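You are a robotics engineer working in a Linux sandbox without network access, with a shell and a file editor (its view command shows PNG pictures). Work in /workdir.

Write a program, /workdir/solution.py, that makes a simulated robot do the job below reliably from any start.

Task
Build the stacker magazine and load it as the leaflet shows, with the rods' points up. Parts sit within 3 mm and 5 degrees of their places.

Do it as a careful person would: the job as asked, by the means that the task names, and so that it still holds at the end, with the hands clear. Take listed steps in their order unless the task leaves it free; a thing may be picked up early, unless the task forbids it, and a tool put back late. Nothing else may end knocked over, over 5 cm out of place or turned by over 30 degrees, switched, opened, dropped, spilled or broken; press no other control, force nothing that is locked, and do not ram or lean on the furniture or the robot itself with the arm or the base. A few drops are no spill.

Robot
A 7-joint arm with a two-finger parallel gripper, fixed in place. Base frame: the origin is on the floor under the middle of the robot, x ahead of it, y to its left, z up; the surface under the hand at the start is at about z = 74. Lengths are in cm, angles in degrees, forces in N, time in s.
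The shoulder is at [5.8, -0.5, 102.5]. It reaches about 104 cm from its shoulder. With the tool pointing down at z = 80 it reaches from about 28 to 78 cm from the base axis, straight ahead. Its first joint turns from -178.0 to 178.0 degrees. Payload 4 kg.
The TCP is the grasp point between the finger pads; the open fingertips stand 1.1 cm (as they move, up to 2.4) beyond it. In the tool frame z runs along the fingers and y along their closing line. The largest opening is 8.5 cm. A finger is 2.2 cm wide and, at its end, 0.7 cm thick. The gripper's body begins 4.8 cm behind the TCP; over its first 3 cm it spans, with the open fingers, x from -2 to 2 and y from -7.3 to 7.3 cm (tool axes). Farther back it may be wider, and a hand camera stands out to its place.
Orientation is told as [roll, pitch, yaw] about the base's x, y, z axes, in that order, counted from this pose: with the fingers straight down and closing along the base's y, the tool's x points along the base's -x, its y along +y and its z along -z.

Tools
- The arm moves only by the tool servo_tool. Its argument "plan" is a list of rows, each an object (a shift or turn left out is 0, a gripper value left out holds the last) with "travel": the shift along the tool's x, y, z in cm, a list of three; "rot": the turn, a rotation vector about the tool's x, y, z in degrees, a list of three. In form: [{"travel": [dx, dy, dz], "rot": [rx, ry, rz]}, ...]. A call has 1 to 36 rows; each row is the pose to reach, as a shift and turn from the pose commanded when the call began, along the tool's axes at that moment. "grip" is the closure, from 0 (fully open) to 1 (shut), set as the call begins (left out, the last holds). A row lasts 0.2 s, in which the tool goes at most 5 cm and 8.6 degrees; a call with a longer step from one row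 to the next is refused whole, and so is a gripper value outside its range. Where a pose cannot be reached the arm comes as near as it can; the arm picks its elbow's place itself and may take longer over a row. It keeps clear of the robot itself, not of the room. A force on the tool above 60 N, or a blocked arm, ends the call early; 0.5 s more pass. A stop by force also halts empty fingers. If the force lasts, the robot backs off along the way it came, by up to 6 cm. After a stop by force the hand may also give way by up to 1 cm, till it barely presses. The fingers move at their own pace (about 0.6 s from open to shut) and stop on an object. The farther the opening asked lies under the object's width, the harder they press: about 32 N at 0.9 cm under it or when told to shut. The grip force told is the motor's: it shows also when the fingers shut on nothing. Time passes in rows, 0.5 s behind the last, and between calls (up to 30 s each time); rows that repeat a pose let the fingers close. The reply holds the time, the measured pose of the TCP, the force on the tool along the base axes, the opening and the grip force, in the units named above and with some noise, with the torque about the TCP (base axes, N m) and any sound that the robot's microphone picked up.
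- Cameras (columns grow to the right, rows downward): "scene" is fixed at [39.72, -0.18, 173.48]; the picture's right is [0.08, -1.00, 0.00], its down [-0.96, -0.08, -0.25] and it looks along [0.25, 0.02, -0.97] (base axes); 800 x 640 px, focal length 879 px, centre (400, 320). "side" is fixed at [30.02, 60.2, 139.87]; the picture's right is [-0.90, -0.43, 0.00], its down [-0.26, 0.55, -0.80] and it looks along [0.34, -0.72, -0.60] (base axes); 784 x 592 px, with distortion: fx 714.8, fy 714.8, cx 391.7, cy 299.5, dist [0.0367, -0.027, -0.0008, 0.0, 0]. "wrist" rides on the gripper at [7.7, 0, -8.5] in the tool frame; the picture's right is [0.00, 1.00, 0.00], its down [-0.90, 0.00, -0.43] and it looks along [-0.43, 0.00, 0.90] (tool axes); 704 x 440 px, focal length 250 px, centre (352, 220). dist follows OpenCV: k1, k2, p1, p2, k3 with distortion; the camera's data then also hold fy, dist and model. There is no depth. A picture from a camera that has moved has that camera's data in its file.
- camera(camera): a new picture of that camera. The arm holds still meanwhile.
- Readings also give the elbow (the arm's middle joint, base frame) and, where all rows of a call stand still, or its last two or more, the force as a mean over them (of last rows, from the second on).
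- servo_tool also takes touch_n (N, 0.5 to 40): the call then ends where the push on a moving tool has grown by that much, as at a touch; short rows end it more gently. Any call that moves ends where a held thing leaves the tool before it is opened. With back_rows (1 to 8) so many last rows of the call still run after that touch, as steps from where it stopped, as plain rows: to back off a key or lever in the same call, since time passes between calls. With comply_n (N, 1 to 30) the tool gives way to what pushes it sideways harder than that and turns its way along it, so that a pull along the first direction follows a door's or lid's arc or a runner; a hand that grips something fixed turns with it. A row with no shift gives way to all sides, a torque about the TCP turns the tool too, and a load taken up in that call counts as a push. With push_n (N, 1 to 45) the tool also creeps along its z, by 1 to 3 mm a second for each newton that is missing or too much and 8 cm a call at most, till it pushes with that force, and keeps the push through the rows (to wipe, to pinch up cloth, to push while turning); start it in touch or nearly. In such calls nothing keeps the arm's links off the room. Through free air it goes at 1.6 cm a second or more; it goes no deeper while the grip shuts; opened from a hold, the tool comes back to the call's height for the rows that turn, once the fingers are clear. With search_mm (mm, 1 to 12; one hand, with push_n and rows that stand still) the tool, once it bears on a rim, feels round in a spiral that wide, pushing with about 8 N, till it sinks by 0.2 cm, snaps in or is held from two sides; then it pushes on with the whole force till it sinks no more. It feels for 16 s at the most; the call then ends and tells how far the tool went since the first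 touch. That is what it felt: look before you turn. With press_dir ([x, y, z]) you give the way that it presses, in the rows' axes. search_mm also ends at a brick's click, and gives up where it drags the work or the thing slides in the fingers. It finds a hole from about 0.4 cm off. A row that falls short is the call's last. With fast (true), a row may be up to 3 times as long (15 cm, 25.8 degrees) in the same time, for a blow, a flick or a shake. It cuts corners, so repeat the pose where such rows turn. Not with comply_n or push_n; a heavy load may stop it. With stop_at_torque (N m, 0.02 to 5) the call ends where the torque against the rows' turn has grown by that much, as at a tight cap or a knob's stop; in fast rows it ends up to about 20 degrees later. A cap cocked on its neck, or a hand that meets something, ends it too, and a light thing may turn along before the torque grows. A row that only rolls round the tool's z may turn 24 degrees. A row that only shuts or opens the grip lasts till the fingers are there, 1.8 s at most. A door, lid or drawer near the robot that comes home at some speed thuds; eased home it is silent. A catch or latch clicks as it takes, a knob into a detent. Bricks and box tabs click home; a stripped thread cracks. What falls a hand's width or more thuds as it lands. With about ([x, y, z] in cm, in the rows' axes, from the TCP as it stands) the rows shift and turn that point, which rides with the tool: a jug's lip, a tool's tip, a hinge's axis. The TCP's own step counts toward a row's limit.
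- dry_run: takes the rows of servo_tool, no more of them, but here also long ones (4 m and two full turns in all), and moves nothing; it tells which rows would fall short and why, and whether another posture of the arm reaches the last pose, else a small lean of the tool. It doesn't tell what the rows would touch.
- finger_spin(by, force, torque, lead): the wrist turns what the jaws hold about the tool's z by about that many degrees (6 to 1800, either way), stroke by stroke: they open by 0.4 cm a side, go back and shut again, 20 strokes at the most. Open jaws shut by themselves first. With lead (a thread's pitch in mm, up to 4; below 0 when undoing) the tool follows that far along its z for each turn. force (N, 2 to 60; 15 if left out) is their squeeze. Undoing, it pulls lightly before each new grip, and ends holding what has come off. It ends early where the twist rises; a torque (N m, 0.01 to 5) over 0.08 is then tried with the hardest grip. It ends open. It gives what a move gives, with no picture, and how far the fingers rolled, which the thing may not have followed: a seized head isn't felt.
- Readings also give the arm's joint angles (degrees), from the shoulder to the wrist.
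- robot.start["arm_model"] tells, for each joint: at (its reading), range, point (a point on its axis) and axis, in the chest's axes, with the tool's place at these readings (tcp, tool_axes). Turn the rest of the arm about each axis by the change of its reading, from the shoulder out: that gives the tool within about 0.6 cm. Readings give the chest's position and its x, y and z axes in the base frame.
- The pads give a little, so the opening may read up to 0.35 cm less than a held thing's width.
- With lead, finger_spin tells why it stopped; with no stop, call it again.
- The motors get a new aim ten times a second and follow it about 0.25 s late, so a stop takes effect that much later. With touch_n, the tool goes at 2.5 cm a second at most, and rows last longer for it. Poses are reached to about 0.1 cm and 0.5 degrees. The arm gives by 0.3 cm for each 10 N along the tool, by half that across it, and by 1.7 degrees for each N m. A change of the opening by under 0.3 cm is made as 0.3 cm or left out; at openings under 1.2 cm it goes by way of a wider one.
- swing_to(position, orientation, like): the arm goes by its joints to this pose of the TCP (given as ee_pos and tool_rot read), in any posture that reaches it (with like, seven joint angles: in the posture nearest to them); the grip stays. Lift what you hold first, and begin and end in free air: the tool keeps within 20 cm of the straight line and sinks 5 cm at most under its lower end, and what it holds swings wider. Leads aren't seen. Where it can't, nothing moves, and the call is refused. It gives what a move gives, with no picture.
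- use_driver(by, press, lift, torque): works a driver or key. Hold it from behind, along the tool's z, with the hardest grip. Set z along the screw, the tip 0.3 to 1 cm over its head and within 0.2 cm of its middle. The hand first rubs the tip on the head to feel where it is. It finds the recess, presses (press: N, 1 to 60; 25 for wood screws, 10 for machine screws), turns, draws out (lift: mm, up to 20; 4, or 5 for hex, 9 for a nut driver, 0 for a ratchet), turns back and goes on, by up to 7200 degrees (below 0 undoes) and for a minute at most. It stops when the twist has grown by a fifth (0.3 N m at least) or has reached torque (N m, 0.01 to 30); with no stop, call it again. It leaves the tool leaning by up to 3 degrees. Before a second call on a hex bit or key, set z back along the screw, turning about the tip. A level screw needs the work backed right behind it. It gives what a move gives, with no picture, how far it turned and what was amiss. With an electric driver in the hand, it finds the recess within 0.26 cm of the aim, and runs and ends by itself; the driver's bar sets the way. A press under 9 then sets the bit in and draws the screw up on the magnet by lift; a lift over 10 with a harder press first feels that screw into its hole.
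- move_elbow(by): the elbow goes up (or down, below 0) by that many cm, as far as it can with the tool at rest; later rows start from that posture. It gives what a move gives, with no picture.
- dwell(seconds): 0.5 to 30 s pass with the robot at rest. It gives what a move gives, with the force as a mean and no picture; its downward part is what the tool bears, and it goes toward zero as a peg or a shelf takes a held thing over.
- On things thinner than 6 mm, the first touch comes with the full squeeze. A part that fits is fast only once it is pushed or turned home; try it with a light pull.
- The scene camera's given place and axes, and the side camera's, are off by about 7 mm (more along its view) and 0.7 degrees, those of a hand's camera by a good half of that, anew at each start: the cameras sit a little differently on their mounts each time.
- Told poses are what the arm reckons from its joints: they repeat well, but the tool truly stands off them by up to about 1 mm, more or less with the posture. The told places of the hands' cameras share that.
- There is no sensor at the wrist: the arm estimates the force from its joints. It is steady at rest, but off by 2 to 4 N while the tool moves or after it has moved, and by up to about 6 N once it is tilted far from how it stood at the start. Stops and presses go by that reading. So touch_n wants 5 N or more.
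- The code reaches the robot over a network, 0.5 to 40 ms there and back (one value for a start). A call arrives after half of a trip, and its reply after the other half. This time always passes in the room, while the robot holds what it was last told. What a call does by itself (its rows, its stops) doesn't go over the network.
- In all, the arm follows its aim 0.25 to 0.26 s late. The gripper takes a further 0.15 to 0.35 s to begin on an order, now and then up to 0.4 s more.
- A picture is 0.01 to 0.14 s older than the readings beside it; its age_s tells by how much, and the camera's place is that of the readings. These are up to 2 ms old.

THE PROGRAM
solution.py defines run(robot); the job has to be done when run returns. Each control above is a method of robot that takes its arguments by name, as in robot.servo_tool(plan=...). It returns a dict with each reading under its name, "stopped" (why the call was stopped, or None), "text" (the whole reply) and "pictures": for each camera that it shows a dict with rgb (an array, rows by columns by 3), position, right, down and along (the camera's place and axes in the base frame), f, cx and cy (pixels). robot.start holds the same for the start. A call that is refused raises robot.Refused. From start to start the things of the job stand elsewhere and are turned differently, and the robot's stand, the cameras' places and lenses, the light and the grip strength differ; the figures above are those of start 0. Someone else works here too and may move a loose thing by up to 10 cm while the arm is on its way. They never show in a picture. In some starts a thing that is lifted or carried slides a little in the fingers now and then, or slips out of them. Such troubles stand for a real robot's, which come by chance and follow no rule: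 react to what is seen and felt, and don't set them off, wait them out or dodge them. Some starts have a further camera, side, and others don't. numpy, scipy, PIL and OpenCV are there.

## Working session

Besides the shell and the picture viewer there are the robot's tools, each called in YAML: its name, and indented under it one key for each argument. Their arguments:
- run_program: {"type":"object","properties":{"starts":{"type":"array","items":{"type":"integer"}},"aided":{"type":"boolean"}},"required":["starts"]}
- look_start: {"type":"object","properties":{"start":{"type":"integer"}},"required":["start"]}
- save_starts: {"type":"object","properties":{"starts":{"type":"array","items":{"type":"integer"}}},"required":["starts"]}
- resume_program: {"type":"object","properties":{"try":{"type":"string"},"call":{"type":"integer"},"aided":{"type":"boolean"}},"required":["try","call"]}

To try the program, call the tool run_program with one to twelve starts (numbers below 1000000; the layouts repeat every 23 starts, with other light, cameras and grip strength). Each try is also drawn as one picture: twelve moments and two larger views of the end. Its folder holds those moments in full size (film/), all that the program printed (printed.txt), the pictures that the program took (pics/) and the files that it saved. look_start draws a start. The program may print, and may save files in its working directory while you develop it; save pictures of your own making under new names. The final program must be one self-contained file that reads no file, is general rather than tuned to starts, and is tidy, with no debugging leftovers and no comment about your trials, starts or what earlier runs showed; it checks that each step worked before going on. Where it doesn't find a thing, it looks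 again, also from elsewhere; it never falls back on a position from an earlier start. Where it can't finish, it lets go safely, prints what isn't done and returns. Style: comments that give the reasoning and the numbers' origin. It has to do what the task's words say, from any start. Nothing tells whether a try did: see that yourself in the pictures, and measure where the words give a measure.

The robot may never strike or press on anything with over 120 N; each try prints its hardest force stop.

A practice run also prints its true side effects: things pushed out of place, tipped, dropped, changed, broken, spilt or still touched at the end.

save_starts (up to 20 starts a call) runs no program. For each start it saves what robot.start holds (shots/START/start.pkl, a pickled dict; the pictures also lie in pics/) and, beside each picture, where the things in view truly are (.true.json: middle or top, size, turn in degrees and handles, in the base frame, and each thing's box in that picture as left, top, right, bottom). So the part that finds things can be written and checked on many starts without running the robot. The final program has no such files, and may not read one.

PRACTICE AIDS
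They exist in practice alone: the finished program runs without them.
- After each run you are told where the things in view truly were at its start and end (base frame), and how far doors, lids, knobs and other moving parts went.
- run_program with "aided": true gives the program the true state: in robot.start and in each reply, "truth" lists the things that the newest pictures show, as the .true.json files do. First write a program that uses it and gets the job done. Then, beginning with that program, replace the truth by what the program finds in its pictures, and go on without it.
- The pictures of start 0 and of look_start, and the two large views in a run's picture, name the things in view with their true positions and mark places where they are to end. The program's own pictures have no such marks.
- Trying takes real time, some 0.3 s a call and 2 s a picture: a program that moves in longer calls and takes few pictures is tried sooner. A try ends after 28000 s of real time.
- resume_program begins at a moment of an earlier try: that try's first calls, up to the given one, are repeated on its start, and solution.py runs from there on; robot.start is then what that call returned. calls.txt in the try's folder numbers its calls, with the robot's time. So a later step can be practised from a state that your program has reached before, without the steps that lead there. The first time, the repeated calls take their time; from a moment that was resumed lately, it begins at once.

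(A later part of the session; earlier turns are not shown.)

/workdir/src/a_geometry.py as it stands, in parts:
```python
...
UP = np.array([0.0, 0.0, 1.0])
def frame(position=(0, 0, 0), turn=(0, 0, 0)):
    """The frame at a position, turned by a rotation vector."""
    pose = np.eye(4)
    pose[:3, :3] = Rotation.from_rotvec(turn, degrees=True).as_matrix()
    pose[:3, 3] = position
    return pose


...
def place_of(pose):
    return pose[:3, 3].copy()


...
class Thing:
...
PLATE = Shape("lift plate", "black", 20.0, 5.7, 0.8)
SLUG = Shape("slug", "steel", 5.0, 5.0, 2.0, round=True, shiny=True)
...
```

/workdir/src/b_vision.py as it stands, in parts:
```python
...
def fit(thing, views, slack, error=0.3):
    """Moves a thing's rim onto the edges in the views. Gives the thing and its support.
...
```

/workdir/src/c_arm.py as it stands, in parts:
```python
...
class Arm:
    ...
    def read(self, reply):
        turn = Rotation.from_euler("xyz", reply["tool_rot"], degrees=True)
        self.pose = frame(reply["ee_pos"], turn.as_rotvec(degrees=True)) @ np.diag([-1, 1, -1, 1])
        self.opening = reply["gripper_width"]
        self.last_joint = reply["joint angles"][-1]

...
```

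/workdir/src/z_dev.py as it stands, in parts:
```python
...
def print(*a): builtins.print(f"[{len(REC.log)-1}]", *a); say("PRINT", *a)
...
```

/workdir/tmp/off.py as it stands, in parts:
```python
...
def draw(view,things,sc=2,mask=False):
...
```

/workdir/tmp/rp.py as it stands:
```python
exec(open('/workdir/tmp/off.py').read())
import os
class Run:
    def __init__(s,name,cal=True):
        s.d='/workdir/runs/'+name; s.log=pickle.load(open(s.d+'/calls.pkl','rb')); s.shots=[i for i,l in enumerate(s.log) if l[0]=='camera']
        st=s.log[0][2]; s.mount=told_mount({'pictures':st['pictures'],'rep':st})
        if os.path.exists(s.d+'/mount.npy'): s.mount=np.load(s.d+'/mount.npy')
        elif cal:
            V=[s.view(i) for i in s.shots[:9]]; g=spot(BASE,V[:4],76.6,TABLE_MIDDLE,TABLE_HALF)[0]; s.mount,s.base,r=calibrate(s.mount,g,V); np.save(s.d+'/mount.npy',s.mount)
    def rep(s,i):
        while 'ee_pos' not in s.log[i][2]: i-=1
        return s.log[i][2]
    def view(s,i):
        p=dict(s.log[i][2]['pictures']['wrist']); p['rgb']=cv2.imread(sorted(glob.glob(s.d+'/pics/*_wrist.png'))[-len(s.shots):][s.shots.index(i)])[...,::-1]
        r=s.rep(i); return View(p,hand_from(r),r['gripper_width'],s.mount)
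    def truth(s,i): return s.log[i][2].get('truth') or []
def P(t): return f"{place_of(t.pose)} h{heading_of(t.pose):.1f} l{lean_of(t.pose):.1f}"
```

run_program:
  starts: [1,3,10,11,15,21]
  aided: true

```text
start 1: the program ran to its end; ended at 1080 s after 489 calls; force stops 0; side effects: none; picture: runs/010_start1/film.png
truly, at the start (base frame, cm): guide rod middle [59.0, 36.0, 78.9], turned -101.0 degrees; guide rod middle [58.1, 31.5, 78.9], turned -101.0 degrees; guide rod middle [57.2, 27.0, 78.9], turned -101.0 degrees; guide rod middle [63.7, 35.1, 78.9], turned -101.0 degrees; guide rod middle [62.8, 30.6, 78.9], turned -101.0 degrees; guide rod middle [61.9, 26.0, 78.9], turned -101.0 degrees; lift plate middle [72.2, 2.8, 74.4], turned -78.0 degrees; sawn slug middle [42.4, -13.8, 75.0], turned -49.0 degrees; sawn slug middle [41.6, -25.6, 75.0], turned 93.0 degrees; spacer disc middle [60.9, -18.7, 75.6], turned -101.0 degrees; sawn slug middle [51.5, -15.3, 75.0], turned 45.0 degrees; sawn slug middle [72.8, -18.6, 75.0], turned 24.0 degrees; spacer disc middle [59.3, -27.0, 75.6], turned -101.0 degrees; pad rest middle [60.1, -22.9, 74.6], turned -101.0 degrees; plate rest middle [47.5, 5.0, 74.6], turned -90.0 degrees; magazine base middle [59.5, 5.0, 75.3], turned -90.0 degrees
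truly, at the end (base frame, cm): guide rod middle [57.7, 10.2, 79.1], turned -87.0 degrees; guide rod middle [61.3, 5.0, 79.1], turned -63.0 degrees; guide rod middle [61.3, 10.2, 79.1], turned -112.0 degrees; guide rod middle [57.7, -0.2, 79.1], turned -135.0 degrees; guide rod middle [57.7, 5.0, 79.1], turned -134.0 degrees; guide rod middle [61.3, -0.2, 79.1], turned 165.0 degrees; lift plate middle [59.5, 5.0, 77.0], turned -91.0 degrees; sawn slug middle [59.4, 7.6, 78.4], turned 54.0 degrees; sawn slug middle [50.0, 19.9, 75.0], turned 156.0 degrees; spacer disc middle [60.9, -18.7, 75.6], turned -101.0 degrees; sawn slug middle [66.0, -12.0, 75.0], turned 44.0 degrees; sawn slug middle [72.8, -18.6, 75.0], turned 24.0 degrees; spacer disc middle [59.3, -27.0, 75.6], turned -101.0 degrees; pad rest middle [60.1, -22.9, 74.6], turned -101.0 degrees; magazine base middle [59.5, 5.0, 75.3], turned -90.0 degrees; plate rest middle [47.5, 5.0, 74.6], turned -90.0 degrees
[139] the lift plate is not seen in its place; looking again
[149] the lift plate can't be reached; looking again
[161] the lift plate is not where it was; looking again
[171] no lift plate is in sight; looking again
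[215] the slug is not seen in its place; looking again
[254] the slug does not go in; looking again
[298] the slug does not go in; looking again
[342] the slug does not go in; looking again
[386] the slug does not go in; looking again
[430] the slug does not go in; looking again
[474] the slug does not go in; looking again
[488] Stopped: a slug could not be fitted. Not fitted: slug, slug, spacer disc, spacer disc, slug, slug.

start 3: the program ran to its end; ended at 316 s after 197 calls; force stops 0; side effects: none; picture: runs/010_start3/film.png
truly, at the start (base frame, cm): guide rod middle [56.9, 29.2, 78.9], turned -77.0 degrees; guide rod middle [57.9, 24.7, 78.9], turned -77.0 degrees; guide rod middle [59.0, 20.2, 78.9], turned -77.0 degrees; guide rod middle [61.6, 30.3, 78.9], turned -77.0 degrees; guide rod middle [62.6, 25.8, 78.9], turned -77.0 degrees; guide rod middle [63.7, 21.3, 78.9], turned -77.0 degrees; lift plate middle [63.9, 4.5, 75.6], turned -96.0 degrees; sawn slug middle [53.2, 10.5, 75.0], turned -81.0 degrees; sawn slug middle [65.5, -12.8, 75.0], turned -8.0 degrees; spacer disc middle [77.5, -12.9, 75.6], turned -110.0 degrees; sawn slug middle [87.1, -20.6, 75.0], turned 134.0 degrees; sawn slug middle [65.2, -25.5, 75.0], turned 105.0 degrees; spacer disc middle [74.7, -20.7, 75.6], turned -110.0 degrees; plate rest middle [63.9, 4.5, 74.6], turned -96.0 degrees; pad rest middle [76.1, -16.8, 74.6], turned -110.0 degrees; magazine base middle [74.5, 5.0, 75.3], turned -90.0 degrees
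truly, at the end (base frame, cm): guide rod middle [76.3, -0.2, 79.1], turned -90.0 degrees; guide rod middle [76.3, 5.0, 79.1], turned -105.0 degrees; guide rod middle [76.3, 10.2, 79.1], turned -120.0 degrees; guide rod middle [55.9, 4.1, 78.3], turned -105.0 degrees; guide rod middle [72.7, 5.0, 79.1], turned -146.0 degrees; guide rod middle [72.7, 10.2, 79.1], turned -135.0 degrees; lift plate middle [63.9, 4.5, 75.6], turned -96.0 degrees; sawn slug middle [53.2, 10.5, 75.0], turned -81.0 degrees; sawn slug middle [65.5, -12.8, 75.0], turned -8.0 degrees; spacer disc middle [77.5, -12.9, 75.6], turned -110.0 degrees; sawn slug middle [87.1, -20.6, 75.0], turned 134.0 degrees; sawn slug middle [65.2, -25.5, 75.0], turned 105.0 degrees; spacer disc middle [74.7, -20.7, 75.6], turned -110.0 degrees; rod block middle [60.3, 25.2, 75.5], turned -77.0 degrees; plate rest middle [63.9, 4.5, 74.6], turned -96.0 degrees; magazine base middle [74.5, 5.0, 75.3], turned -90.0 degrees
[103] the arm was stopped on its way; looking again
[135] the rod does not go in; looking again
[149] no rod is in sight; looking again
[159] no rod is in sight; looking again
[168] no rod is in sight; looking again
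[177] no rod is in sight; looking again
[187] no rod is in sight; looking again
[196] Stopped: a rod could not be fitted. Not fitted: rod, rod, lift plate, slug, slug, spacer disc, spacer disc, slug, slug.

start 10: the program ran to its end; ended at 302 s after 188 calls; force stops 0; side effects: none; picture: runs/010_start10/film.png
truly, at the start (base frame, cm): guide rod middle [65.7, 35.5, 78.9], turned -59.0 degrees; guide rod middle [68.0, 31.5, 78.9], turned -59.0 degrees; guide rod middle [70.4, 27.6, 78.9], turned -59.0 degrees; guide rod middle [69.8, 38.0, 78.9], turned -59.0 degrees; guide rod middle [72.1, 34.0, 78.9], turned -59.0 degrees; guide rod middle [74.5, 30.1, 78.9], turned -59.0 degrees; lift plate middle [54.4, 0.8, 75.6], turned -93.0 degrees; sawn slug middle [53.0, 21.3, 75.0], turned -42.0 degrees; sawn slug middle [77.6, 5.7, 75.0], turned -43.0 degrees; spacer disc middle [70.9, -10.5, 75.6], turned -69.0 degrees; sawn slug middle [44.0, 4.8, 75.0], turned -78.0 degrees; sawn slug middle [60.1, -14.9, 75.0], turned -179.0 degrees; spacer disc middle [73.9, -18.3, 75.6], turned -69.0 degrees; plate rest middle [54.4, 0.8, 74.6], turned -93.0 degrees; pad rest middle [72.4, -14.4, 74.6], turned -69.0 degrees
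truly, at the end (base frame, cm): guide rod middle [65.6, 35.4, 78.9], turned -15.0 degrees; guide rod middle [66.1, 15.1, 79.1], turned -29.0 degrees; guide rod middle [70.4, 27.7, 78.9], turned -62.0 degrees; guide rod middle [66.2, 9.9, 79.1], turned -46.0 degrees; guide rod middle [66.2, 4.7, 79.1], turned -44.0 degrees; guide rod middle [62.5, 15.0, 79.1], turned -58.0 degrees; lift plate middle [54.4, 0.8, 75.6], turned -93.0 degrees; sawn slug middle [53.0, 21.3, 75.0], turned -42.0 degrees; sawn slug middle [77.6, 5.7, 75.0], turned -43.0 degrees; spacer disc middle [70.9, -10.5, 75.6], turned -69.0 degrees; sawn slug middle [44.0, 4.8, 75.0], turned -78.0 degrees; sawn slug middle [60.1, -14.9, 75.0], turned -179.0 degrees; spacer disc middle [73.9, -18.3, 75.6], turned -69.0 degrees; pad rest middle [72.4, -14.4, 74.6], turned -69.0 degrees; plate rest middle [54.4, 0.8, 74.6], turned -93.0 degrees
[31] the rod slipped out of the fingers; looking again
[64] the rod slipped out of the fingers; looking again
[122] no rod is in sight; looking again
[131] no rod is in sight; looking again
[140] no rod is in sight; looking again
[149] no rod is in sight; looking again
[159] no rod is in sight; looking again
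[168] no rod is in sight; looking again
[177] no rod is in sight; looking again
[187] Stopped: a rod could not be fitted. Not fitted: rod, rod, lift plate, slug, slug, spacer disc, spacer disc, slug, slug.

start 11: the program ran to its end; ended at 980 s after 428 calls; force stops 0; side effects: none; picture: runs/010_start11/film.png
truly, at the start (base frame, cm): guide rod middle [45.6, 39.5, 78.9], turned -84.0 degrees; guide rod middle [46.0, 34.9, 78.9], turned -84.0 degrees; guide rod middle [46.5, 30.3, 78.9], turned -84.0 degrees; guide rod middle [50.4, 39.9, 78.9], turned -84.0 degrees; guide rod middle [50.8, 35.4, 78.9], turned -84.0 degrees; guide rod middle [51.3, 30.8, 78.9], turned -84.0 degrees; lift plate middle [39.2, 4.6, 75.4], turned -80.0 degrees; sawn slug middle [40.4, -10.2, 75.0], turned 98.0 degrees; sawn slug middle [70.4, 3.4, 75.0], turned 158.0 degrees; spacer disc middle [52.9, -7.2, 75.6], turned -120.0 degrees; sawn slug middle [68.4, -10.1, 75.0], turned 123.0 degrees; sawn slug middle [55.1, -26.7, 75.0], turned 159.0 degrees; spacer disc middle [48.7, -14.5, 75.6], turned -120.0 degrees; rod block middle [48.4, 35.1, 75.5], turned -84.0 degrees; plate rest middle [42.5, 10.0, 74.6], turned -90.0 degrees; magazine base middle [54.5, 10.0, 75.3], turned -90.0 degrees
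truly, at the end (base frame, cm): guide rod middle [52.7, 15.2, 79.1], turned -67.0 degrees; guide rod middle [56.3, 10.0, 79.1], turned -88.0 degrees; guide rod middle [56.3, 15.2, 79.1], turned -113.0 degrees; guide rod middle [52.7, 4.8, 79.1], turned -119.0 degrees; guide rod middle [52.7, 9.9, 79.1], turned -117.0 degrees; guide rod middle [56.3, 4.8, 79.1], turned -105.0 degrees; lift plate middle [54.5, 10.0, 77.0], turned -91.0 degrees; sawn slug middle [54.3, 12.6, 78.4], turned -158.0 degrees; sawn slug middle [70.4, 3.4, 75.0], turned 158.0 degrees; spacer disc middle [52.9, -7.2, 75.6], turned -120.0 degrees; sawn slug middle [68.4, -10.1, 75.0], turned 123.0 degrees; sawn slug middle [62.0, 26.0, 75.0], turned -142.0 degrees; spacer disc middle [48.7, -14.5, 75.6], turned -120.0 degrees; pad rest middle [50.8, -10.8, 74.6], turned -120.0 degrees
[154] the slug is not seen in its place; looking again
[193] the slug does not go in; looking again
[237] the slug does not go in; looking again
[281] the slug does not go in; looking again
[325] the slug does not go in; looking again
[369] the slug does not go in; looking again
[413] the slug does not go in; looking again
[427] Stopped: a slug could not be fitted. Not fitted: slug, slug, spacer disc, spacer disc, slug, slug.

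start 15: the program ran to its end; ended at 296 s after 187 calls; force stops 0; side effects: none; picture: runs/010_start15/film.png
truly, at the start (base frame, cm): guide rod middle [52.4, 29.3, 78.9], turned -63.0 degrees; guide rod middle [54.5, 25.2, 78.9], turned -63.0 degrees; guide rod middle [56.6, 21.1, 78.9], turned -63.0 degrees; guide rod middle [56.7, 31.5, 78.9], turned -63.0 degrees; guide rod middle [58.8, 27.4, 78.9], turned -63.0 degrees; guide rod middle [60.9, 23.3, 78.9], turned -63.0 degrees; lift plate middle [80.8, 10.3, 74.4], turned -99.0 degrees; sawn slug middle [60.5, -12.4, 75.0], turned 47.0 degrees; sawn slug middle [58.4, -31.8, 75.0], turned -68.0 degrees; spacer disc middle [73.6, -11.7, 75.6], turned -66.0 degrees; sawn slug middle [50.4, -20.1, 75.0], turned 81.0 degrees; sawn slug middle [60.9, -22.1, 75.0], turned -174.0 degrees; spacer disc middle [77.0, -19.4, 75.6], turned -66.0 degrees; rod block middle [56.7, 26.3, 75.5], turned -63.0 degrees; plate rest middle [57.5, 5.0, 74.6], turned -90.0 degrees
truly, at the end (base frame, cm): guide rod middle [71.3, -0.2, 79.1], turned -135.0 degrees; guide rod middle [71.3, 10.2, 79.1], turned -120.0 degrees; guide rod middle [71.3, 5.0, 79.1], turned -45.0 degrees; guide rod middle [67.7, 5.0, 79.1], turned -90.0 degrees; guide rod middle [58.8, 27.4, 78.9], turned -59.0 degrees; guide rod middle [67.7, 10.2, 79.1], turned -75.0 degrees; lift plate middle [80.8, 10.3, 74.4], turned -99.0 degrees; sawn slug middle [60.5, -12.4, 75.0], turned 47.0 degrees; sawn slug middle [58.4, -31.8, 75.0], turned -68.0 degrees; spacer disc middle [73.6, -11.7, 75.6], turned -66.0 degrees; sawn slug middle [50.4, -20.1, 75.0], turned 81.0 degrees; sawn slug middle [60.9, -22.1, 75.0], turned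 -174.0 degrees; spacer disc middle [77.0, -19.4, 75.6], turned -66.0 degrees; pad rest middle [75.3, -15.6, 74.6], turned -66.0 degrees; plate rest middle [57.5, 5.0, 74.6], turned -90.0 degrees
[80] the rod slipped out of the fingers; looking again
[121] no rod is in sight; looking again
[130] no rod is in sight; looking again
[140] no rod is in sight; looking again
[149] no rod is in sight; looking again
[158] no rod is in sight; looking again
[168] no rod is in sight; looking again
[177] no rod is in sight; looking again
[186] Stopped: a rod could not be fitted. Not fitted: rod, lift plate, slug, slug, spacer disc, spacer disc, slug, slug.

start 21: the program ran to its end; ended at 322 s after 205 calls; force stops 0; side effects: none; picture: runs/010_start21/film.png
truly, at the start (base frame, cm): guide rod middle [49.0, 25.7, 78.9], turned -93.0 degrees; guide rod middle [48.7, 21.1, 78.9], turned -93.0 degrees; guide rod middle [48.5, 16.5, 78.9], turned -93.0 degrees; guide rod middle [53.8, 25.5, 78.9], turned -93.0 degrees; guide rod middle [53.5, 20.9, 78.9], turned -93.0 degrees; guide rod middle [53.3, 16.3, 78.9], turned -93.0 degrees; lift plate middle [39.4, 7.3, 75.3], turned 76.0 degrees; sawn slug middle [51.9, -32.7, 75.0], turned 17.0 degrees; sawn slug middle [37.9, -16.5, 75.0], turned 78.0 degrees; spacer disc middle [59.9, -16.0, 75.6], turned -85.0 degrees; sawn slug middle [38.9, -28.4, 75.0], turned -118.0 degrees; sawn slug middle [67.9, -24.2, 75.0], turned -82.0 degrees; spacer disc middle [60.7, -24.3, 75.6], turned -85.0 degrees; plate rest middle [43.1, -0.3, 74.6], turned -89.0 degrees; pad rest middle [60.3, -20.2, 74.6], turned -85.0 degrees; magazine base middle [54.5, 0.0, 75.3], turned -90.0 degrees
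truly, at the end (base frame, cm): guide rod middle [52.7, 5.2, 79.1], turned -120.0 degrees; guide rod middle [56.3, 0.0, 79.1], turned -91.0 degrees; guide rod middle [56.3, 5.2, 79.1], turned -135.0 degrees; guide rod middle [52.7, -5.2, 79.1], turned -120.0 degrees; guide rod middle [52.7, 0.0, 79.1], turned -150.0 degrees; guide rod middle [56.3, -5.2, 79.1], turned 165.0 degrees; lift plate middle [54.5, 0.1, 77.0], turned -90.0 degrees; sawn slug middle [51.9, -32.7, 75.0], turned 17.0 degrees; sawn slug middle [37.9, -16.5, 75.0], turned 78.0 degrees; spacer disc middle [59.9, -16.0, 75.6], turned -85.0 degrees; sawn slug middle [38.9, -28.4, 75.0], turned -118.0 degrees; sawn slug middle [67.9, -24.2, 75.0], turned -82.0 degrees; spacer disc middle [60.7, -24.3, 75.6], turned -85.0 degrees; rod block middle [51.1, 21.0, 75.5], turned -93.0 degrees; magazine base middle [54.5, 0.0, 75.3], turned -90.0 degrees
[120] the lift plate can't be reached; looking again
[129] no lift plate is in sight; looking again
[156] the lift plate is not seen in its place; looking again
[166] the lift plate can't be reached; looking again
[175] no lift plate is in sight; looking again
[185] the lift plate can't be reached; looking again
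[195] no lift plate is in sight; looking again
[204] Stopped: a lift plate could not be fitted. Not fitted: lift plate, slug, slug, spacer disc, spacer disc, slug, slug.
```

```bash
cd /workdir; grep -h 'feel_height\|calibrate' runs/010*/log.txt | cut -c1-150; for s in 10 15; do echo == $s; grep -B3 -A1 'STOP' runs/010_start$s/log.txt | cut -c1-220; done; echo == 3; sed -n '/^\[ 8[5-9]/,/^\[14[0-9]/p' runs/010_start3/log.txt | cut -c1-250; echo == 21; sed -n '/^\[1[12][0-9]/,/^\[16[0-9]/p' runs/010_start21/log.txt | cut -c1-220;  grep take_stock runs/010_start21/log.txt | head -1 | cut -c1-220
```

```text
[  8    8] calibrate  -> ([ 7.61  0.19 -7.94]h89l25.4, base@[59.46  4.92 76.6 ]h-90l0.0, 1.00) 
[ 23   34] feel_height base@[59.46  4.92 76.6 ]h-90l0.0 -> 76.65 
[ 23   34] calibrate  -> ([ 7.64  0.15 -7.92]h89l25.6, base@[59.58  5.   76.65]h-90l0.0, 0.95) 
[  8    8] calibrate  -> ([ 7.91 -0.15 -8.49]h90l25.1, base@[64.86 10.06 76.56]h-90l0.0, 1.00) 
[ 23   35] feel_height base@[64.86 10.06 76.56]h-90l0.0 -> 76.63 
[ 23   35] calibrate  -> ([ 7.86  0.17 -8.54]h90l25.0, base@[64.56 10.05 76.57]h-90l0.0, 1.00) 
[  9   13] calibrate  -> ([ 8.   -0.11 -9.07]h90l25.8, base@[54.58  9.8  76.57]h-90l0.0, 1.00) 
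[ 24   38] feel_height base@[54.58  9.8  76.57]h-90l0.0 -> 76.53 
[ 24   38] calibrate  -> ([ 7.77  0.08 -8.86]h90l25.8, base@[54.5  10.04 76.43]h-90l0.0, 0.98) 
[  9   14] calibrate  -> ([ 7.63  0.16 -8.27]h90l25.6, base@[69.5   5.22 76.63]h-90l0.0, 1.00) 
[ 24   41] feel_height base@[69.5   5.22 76.63]h-90l0.0 -> 76.56 
[ 24   41] calibrate  -> ([ 7.72 -0.11 -8.22]h90l25.6, base@[69.53  5.1  76.5 ]h-90l0.0, 1.00) 
[  8   10] calibrate  -> ([ 7.91 -0.07 -8.34]h90l25.9, base@[54.6  -0.44 76.64]h-90l0.0, 1.00) 
[ 23   36] feel_height base@[54.6  -0.44 76.64]h-90l0.0 -> 76.56 
[ 23   36] calibrate  -> ([ 7.47  0.15 -8.34]h90l25.8, base@[54.47  0.03 76.54]h-90l0.0, 0.94) 
[  8    8] calibrate  -> ([ 7.84 -0.01 -7.82]h90l26.0, base@[74.67  4.58 76.66]h-90l0.0, 1.00) 
[ 23   35] feel_height base@[74.67  4.58 76.66]h-90l0.0 -> 76.64 
[ 23   35] calibrate  -> ([ 7.15 -0.08 -7.93]h90l25.7, base@[74.62  5.06 76.61]h-90l0.0, 0.91) 
== 10
[ 23   35] get_bearings  -> None None
[ 24   41] best_grip  -> [-0.17 -0.17 -1.14]h45l10.0 
[ 26   43] refresh rod block@[70.12 32.86 76.97]h-59l0.0 -> True sup 0.75 TRUE [70.1, 32.8, 75.5] y-59.0 t0
[ 31   50] STOP stopped in row 3: the held thing left the tool; the commanded pose is now the measured one
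[ 31   50] PRINT the rod slipped out of the fingers; looking again
--
[ 56   85] is_seated rod@[-5.2  1.8  6.8]h0l0.0 -> True 
[ 57   86] best_grip  -> [-0.06 -0.23 -1.14]h75l10.0 
[ 59   88] refresh rod block@[70.13 32.88 76.97]h-59l0.0 -> True sup 0.88 TRUE [70.1, 32.8, 75.5] y-59.0 t0
[ 64   96] STOP stopped in row 3: the held thing left the tool; the commanded pose is now the measured one
[ 64   96] PRINT the rod slipped out of the fingers; looking again
== 15
[ 72  114] is_seated rod@[5.2 1.8 6.8]h0l0.0 -> True 
[ 73  116] best_grip  -> [ 0.   0.  -1.3]h150l0.0 
[ 75  120] refresh rod block@[56.7 26.3 76.9]h-63l0.0 -> True sup 1.00 TRUE [56.7, 26.3, 75.5] y-63.0 t0
[ 80  127] STOP stopped in row 3: the held thing left the tool; the commanded pose is now the measured one
[ 80  127] PRINT the rod slipped out of the fingers; looking again
== 3
[ 87  130] is_seated rod@[-5.2 -1.8  6.8]h0l0.0 -> True 
[ 88  131] best_grip  -> [ 0.   0.  -1.3]h150l0.0 
[ 90  134] refresh rod block@[60.4  25.28 77.01]h-77l0.0 -> True sup 0.94 TRUE [60.3, 25.2, 75.5] y-77.0 t0
[ 97  144] check_hold  -> (1.00, [-0.04 -0.02 -1.21]) held [-0.01  0.   -1.21]h150l0.1 mid [72.76  5.07 88.75] TRUE [72.7, 5.1, 88.7] y-150.0 t0
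[ 97  144] refresh base@[74.64  5.01 76.61]h-90l0.0 -> True sup 0.96 TRUE [74.5, 5.0, 75.3] y-90.0 t0
[101  169] feel_for_hole  -> None ['the tool went since the first touch: [-0.06, 0.19, -0.04]']
[101  169] insert [72.85  5.01 82.2 ]h-0l0.1 -> True [72.8   5.21 82.19]h-0l1.6
[103  172] PRINT the arm was stopped on its way; looking again
[113  182] take_stock  -> None (lift plate@[64.    4.42 75.75]h-96l0.3, slug@[ 87.17 -20.74  76.01]h0l0.0, slug@[ 65.28 -25.59  75.83]h-0l2.3, slug@[ 65.64 -12.88  75.68]h-0l2.1, slug@[53.22 10.53 75.7 ]h0l4.5, spacer disc@[ 74.78 -20.88  75.91]h0l1.
[114  188] best_grip  -> [ 0.   0.  -1.3]h105l0.0 
[116  192] refresh rod block@[60.37 25.3  77.01]h-77l0.0 -> True sup 1.00 TRUE [60.3, 25.2, 75.5] y-77.0 t0
[123  201] check_hold  -> (1.00, [ 0.03 -0.04 -1.28]) held [ 0.08  0.   -1.28]h105l0.1 mid [72.78  5.06 88.79] TRUE [72.7, 5.1, 88.8] y-105.0 t0
[123  201] refresh base@[74.62  5.04 76.61]h-90l0.0 -> True sup 0.96 TRUE [74.5, 5.0, 75.3] y-90.0 t0
[125  203] insert [72.74  5.04 82.13]h-0l0.1 -> False [72.83  4.98 90.74]h-0l0.3
[128  205] check_hold  -> (1.00, [ 0.01 -0.04 -1.28]) held [ 0.08  0.   -1.28]h105l0.1 mid [72.69  5.13 88.85] TRUE [72.6, 5.1, 88.8] y-105.0 t0
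[128  205] refresh base@[74.6   5.01 76.61]h-90l0.0 -> True sup 0.97 TRUE [74.5, 5.0, 75.3] y-90.0 t0
[130  207] insert [72.71  5.01 82.13]h-0l0.1 -> False [72.71  5.   90.75]h-0l0.3
[133  209] check_hold  -> (1.00, [ 0.01 -0.04 -1.28]) held [ 0.08  0.   -1.28]h105l0.1 mid [72.71  5.02 88.79] TRUE [72.6, 5.0, 88.8] y-105.0 t0
[133  209] refresh base@[74.61  5.01 76.61]h-90l0.0 -> True sup 0.96 TRUE [74.5, 5.0, 75.3] y-90.0 t0
[135  211] insert [72.73  5.02 82.13]h-0l0.1 -> False [72.8   5.03 90.73]h-0l0.3
[135  211] PRINT the rod does not go in; looking again
[141  222] set_aside  -> None 
== 21
[113  173] check_hold  -> (1.00, [-0.06  0.02 -1.33]) held [-0.03  0.   -1.33]h120l0.1 mid [52.69 -5.2  88.72] TRUE [52.7, -5.3, 88.8] y-120.0 t0
[113  173] refresh base@[54.49  0.12 76.54]h-90l0.0 -> True sup 0.93 TRUE [54.5, 0.0, 75.3] y-90.0 t0
[116  180] insert [52.72 -5.08 82.01]h-0l0.1 -> True [52.73 -5.16 82.03]h-0l0.1
[119  183] is_seated rod@[ 5.2 -1.8  6.8]h0l0.0 -> True 
[120  184] PRINT the lift plate can't be reached; looking again
[129  194] take_stock  -> None (slug@[ 67.84 -24.14  75.94]h0l0.0, slug@[ 51.92 -32.57  75.94]h0l0.0, spacer disc@[ 60.66 -24.26  75.93]h0l0.7, spacer disc@[ 59.93 -15.95  75.97]h0l2.5)rod block@[51.08 21.04 76.94]h-93l0
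[129  194] PRINT no lift plate is in sight; looking again
[138  209] take_stock  -> None (lift plate@[39.17  7.26 75.57]h-104l18.6, slug@[ 51.84 -32.59  75.94]h0l0.0, slug@[ 67.78 -24.22  75.94]h0l0.0, slug@[ 37.79 -16.5   75.94]h0l0.0, slug@[ 38.85 -28.34  75.94]h0l0.0, spacer
[139  215] best_grip  -> [-1.5  0.   1.5]h180l0.0 
[141  218] refresh lift plate@[39.26  7.27 75.59]h-104l18.6 -> True sup 1.00 TRUE [39.4, 7.3, 75.3] y76.0 t18
[143  222] refresh lift plate@[39.27  7.27 75.6 ]h-104l18.6 -> True sup 0.98 TRUE [39.4, 7.3, 75.3] y76.0 t18
[143  222] refresh lift plate@[39.26  7.27 75.59]h-104l18.6 -> True sup 1.00 TRUE [39.4, 7.3, 75.3] y76.0 t18
[151  235] check_hold  -> (0.94, [-1.47 -0.01  1.5 ]) held [-1.47 -0.01  1.5 ]h-180l0.1 mid [43.43 -1.51 84.88] TRUE [43.4, -1.5, 85.0] y-90.0 t0
[151  235] refresh base@[54.48  0.05 76.54]h-90l0.0 -> True sup 0.90 TRUE [54.5, 0.0, 75.3] y-90.0 t0
[153  243] insert [54.47 -1.43 78.84]h-90l0.1 -> True [54.48 -1.37 78.82]h-90l0.0
[156  246] is_seated lift plate@[0.  0.  0.8]h0l0.0 -> False 
[156  246] PRINT the lift plate is not seen in its place; looking again
[165  256] take_stock  -> None (lift plate@[54.43  0.05 76.98]h-90l1.5, slug@[ 67.85 -24.26  75.94]h0l0.0, slug@[ 37.85 -16.54  75.94]h0l0.0, slug@[ 51.89 -32.63  75.94]h0l0.0, slug@[ 38.89 -28.33  75.94]h0l0.0, spacer d
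[ 23   36] take_stock  -> None (lift plate@[39.22  7.2  75.54]h-105l19.1, slug@[ 67.82 -24.23  75.94]h0l0.0, slug@[ 51.88 -32.62  75.94]h0l0.0, slug@[ 38.88 -28.35  75.94]h0l0.0, slug@[ 37.84 -16.5   75.94]h0l0.0, spacer
```

```bash
cd /workdir && python - <<'E' 2>&1 | cut -c1-260
exec(open('/workdir/tmp/rp.py').read())
R=Run('010_start3')
for i in range(98,105):
    n,kw,r=R.log[i]; print(i,n,{k:v for k,v in kw.items() if k!='plan'},len(kw.get('plan',[])),np.round(kw['plan'][-1]['travel'],2) if 'plan' in kw else '',r.get('ee_pos'),r.get('tool_rot'),r.get('contact_force'),r.get('joint angles'),r['stopped']); 
print(R.log[103][2]['text'])
print(R.log[101][2]['text'][-400:])
ims=[]
for n,i,sh,loc in(('010_start21',156,PLATE,(0,0,.8)),('010_start1',139,PLATE,(0,0,.8)),('010_start1',215,SLUG,(-2.6,0,2.8)),('010_start11',154,SLUG,(-2.6,0,2.8))):
    R=Run(n); v=R.view(i); b={'21':(54.48,.05,76.54),'t1':(59.55,5.0,76.65),'11':(54.5,10.04,76.45)}[n[-2:]]
    p=frame(b,-90*UP)@frame(loc); t,s=fit(Thing(sh,p),[v],(.3,.3,.5,0,0,0),.25); print(n,place_of(inv(p)@t.pose),s); ims.append(draw(v,[t],2)[0:800,354:1054])
cv2.imwrite('tmp/a.png',cv2.resize(np.hstack(ims),None,fx=.7,fy=.7,interpolation=cv2.INTER_AREA))
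E
```

```text
98 servo_tool {} 1 [ 0.06  0.01 -0.01] [72.9, 5.04, 91.92] [0.1, -0.2, 179.7] [-0.8, 0.1, -2.2] [2.6, 58.6, -6.2, 34.6, 5.3, 87.2, -6.4] None
99 servo_tool {'touch_n': 8.0} 15 [ 0.   -0.01  7.1 ] [72.87, 5.03, 84.78] [0.1, -0.2, 179.7] [-0.4, 1.0, -0.5] [2.3, 60.8, -6.0, 43.0, 5.4, 76.6, -6.8] None
100 servo_tool {'touch_n': 8.0} 12 [ 0.  -0.   2.8] [72.87, 5.06, 83.78] [0.1, -0.2, 179.7] [-0.4, 0.3, -1.0] [2.3, 61.2, -5.9, 43.9, 5.4, 75.2, -6.9] stopped in row 8: the force on the tool changed by as much as was asked; the commanded pose now lies on the r
101 servo_tool {'push_n': 10.0, 'search_mm': 5.0, 'press_dir': [0.0034906514152237317, -0.0017453177327606349, 0.9999923845803572]} 3 [-0. -0.  0.] [72.8, 5.21, 82.19] [1.5, -0.6, 179.7] [-3.7, -9.3, 8.1] [3.5, 62.6, -4.7, 43.9, 5.8, 74.4, -7.6] None
102 servo_tool {'grip': 0.7176470588235294} 1 [ 0. -0.  0.] [72.79, 5.2, 82.18] [1.5, -0.6, 179.7] [-0.6, 0.4, -0.5] [3.5, 62.5, -4.6, 44.1, 5.8, 74.4, -7.6] None
103 servo_tool {} 2 [-0.05  0.13 -4.82] [72.74, 6.14, 86.35] [0.4, -0.5, -179.8] [-0.7, -0.7, -1.3] [3.7, 60.3, -5.2, 41.1, 5.0, 79.2, -7.1] None
104 servo_tool {'grip': 0.6941176470588235} 1 [-0.  0.  0.] [72.74, 6.14, 86.35] [0.4, -0.5, -179.8] [-0.7, -0.7, -1.3] [3.7, 60.3, -5.2, 41.1, 5.0, 79.2, -7.1] None
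t: 172.4
ee_pos: [72.74, 6.14, 86.35]
tool_rot: [0.4, -0.5, -179.8]
contact_force: [-0.7, -0.7, -1.3]
torque: [0.22, -0.06, -0.05]
gripper_width: 2.42
gripper_force: 0.1
joint angles: [3.7, 60.3, -5.2, 41.1, 5.0, 79.2, -7.1]
elbow: [42.49, 1.79, 123.39]
joints allow a turn about the tool's z of: [180.0, -190.0]
chest position: [-0.0, 0.02, 102.48]
chest axes: [[1.0, 0.0, 0.0], [0.0, 1.0, 0.0], [0.0, 0.0, 1.0]]
69, -0.7, 6.05]
torque: [-0.58, 0.02, -0.11]
gripper_width: 1.17
gripper_force: 27.6
joint angles: [3.5, 62.6, -4.7, 43.9, 5.8, 74.4, -7.6]
elbow: [43.3, 1.79, 121.91]
joints allow a turn about the tool's z of: [180.0, -200.0]
the tool went since the first touch: [-0.06, 0.19, -0.04]
chest position: [-0.03, -0.0, 102.48]
chest axes: [[1.0, 0.0, 0.0003], [0.0, 1.0, 0.0002], [-0.0003, -0.0002, 1.0]]
010_start21 [-0.03 -0.04 -0.13] 0.43333333333333335
010_start1 [-0.03 -0.01 -0.08] 0.5
010_start1 [-0.15  0.05 -0.02] 0.42356486879799726
010_start11 [ 0.02 -0.    0.05] 0.4622881910398129
```

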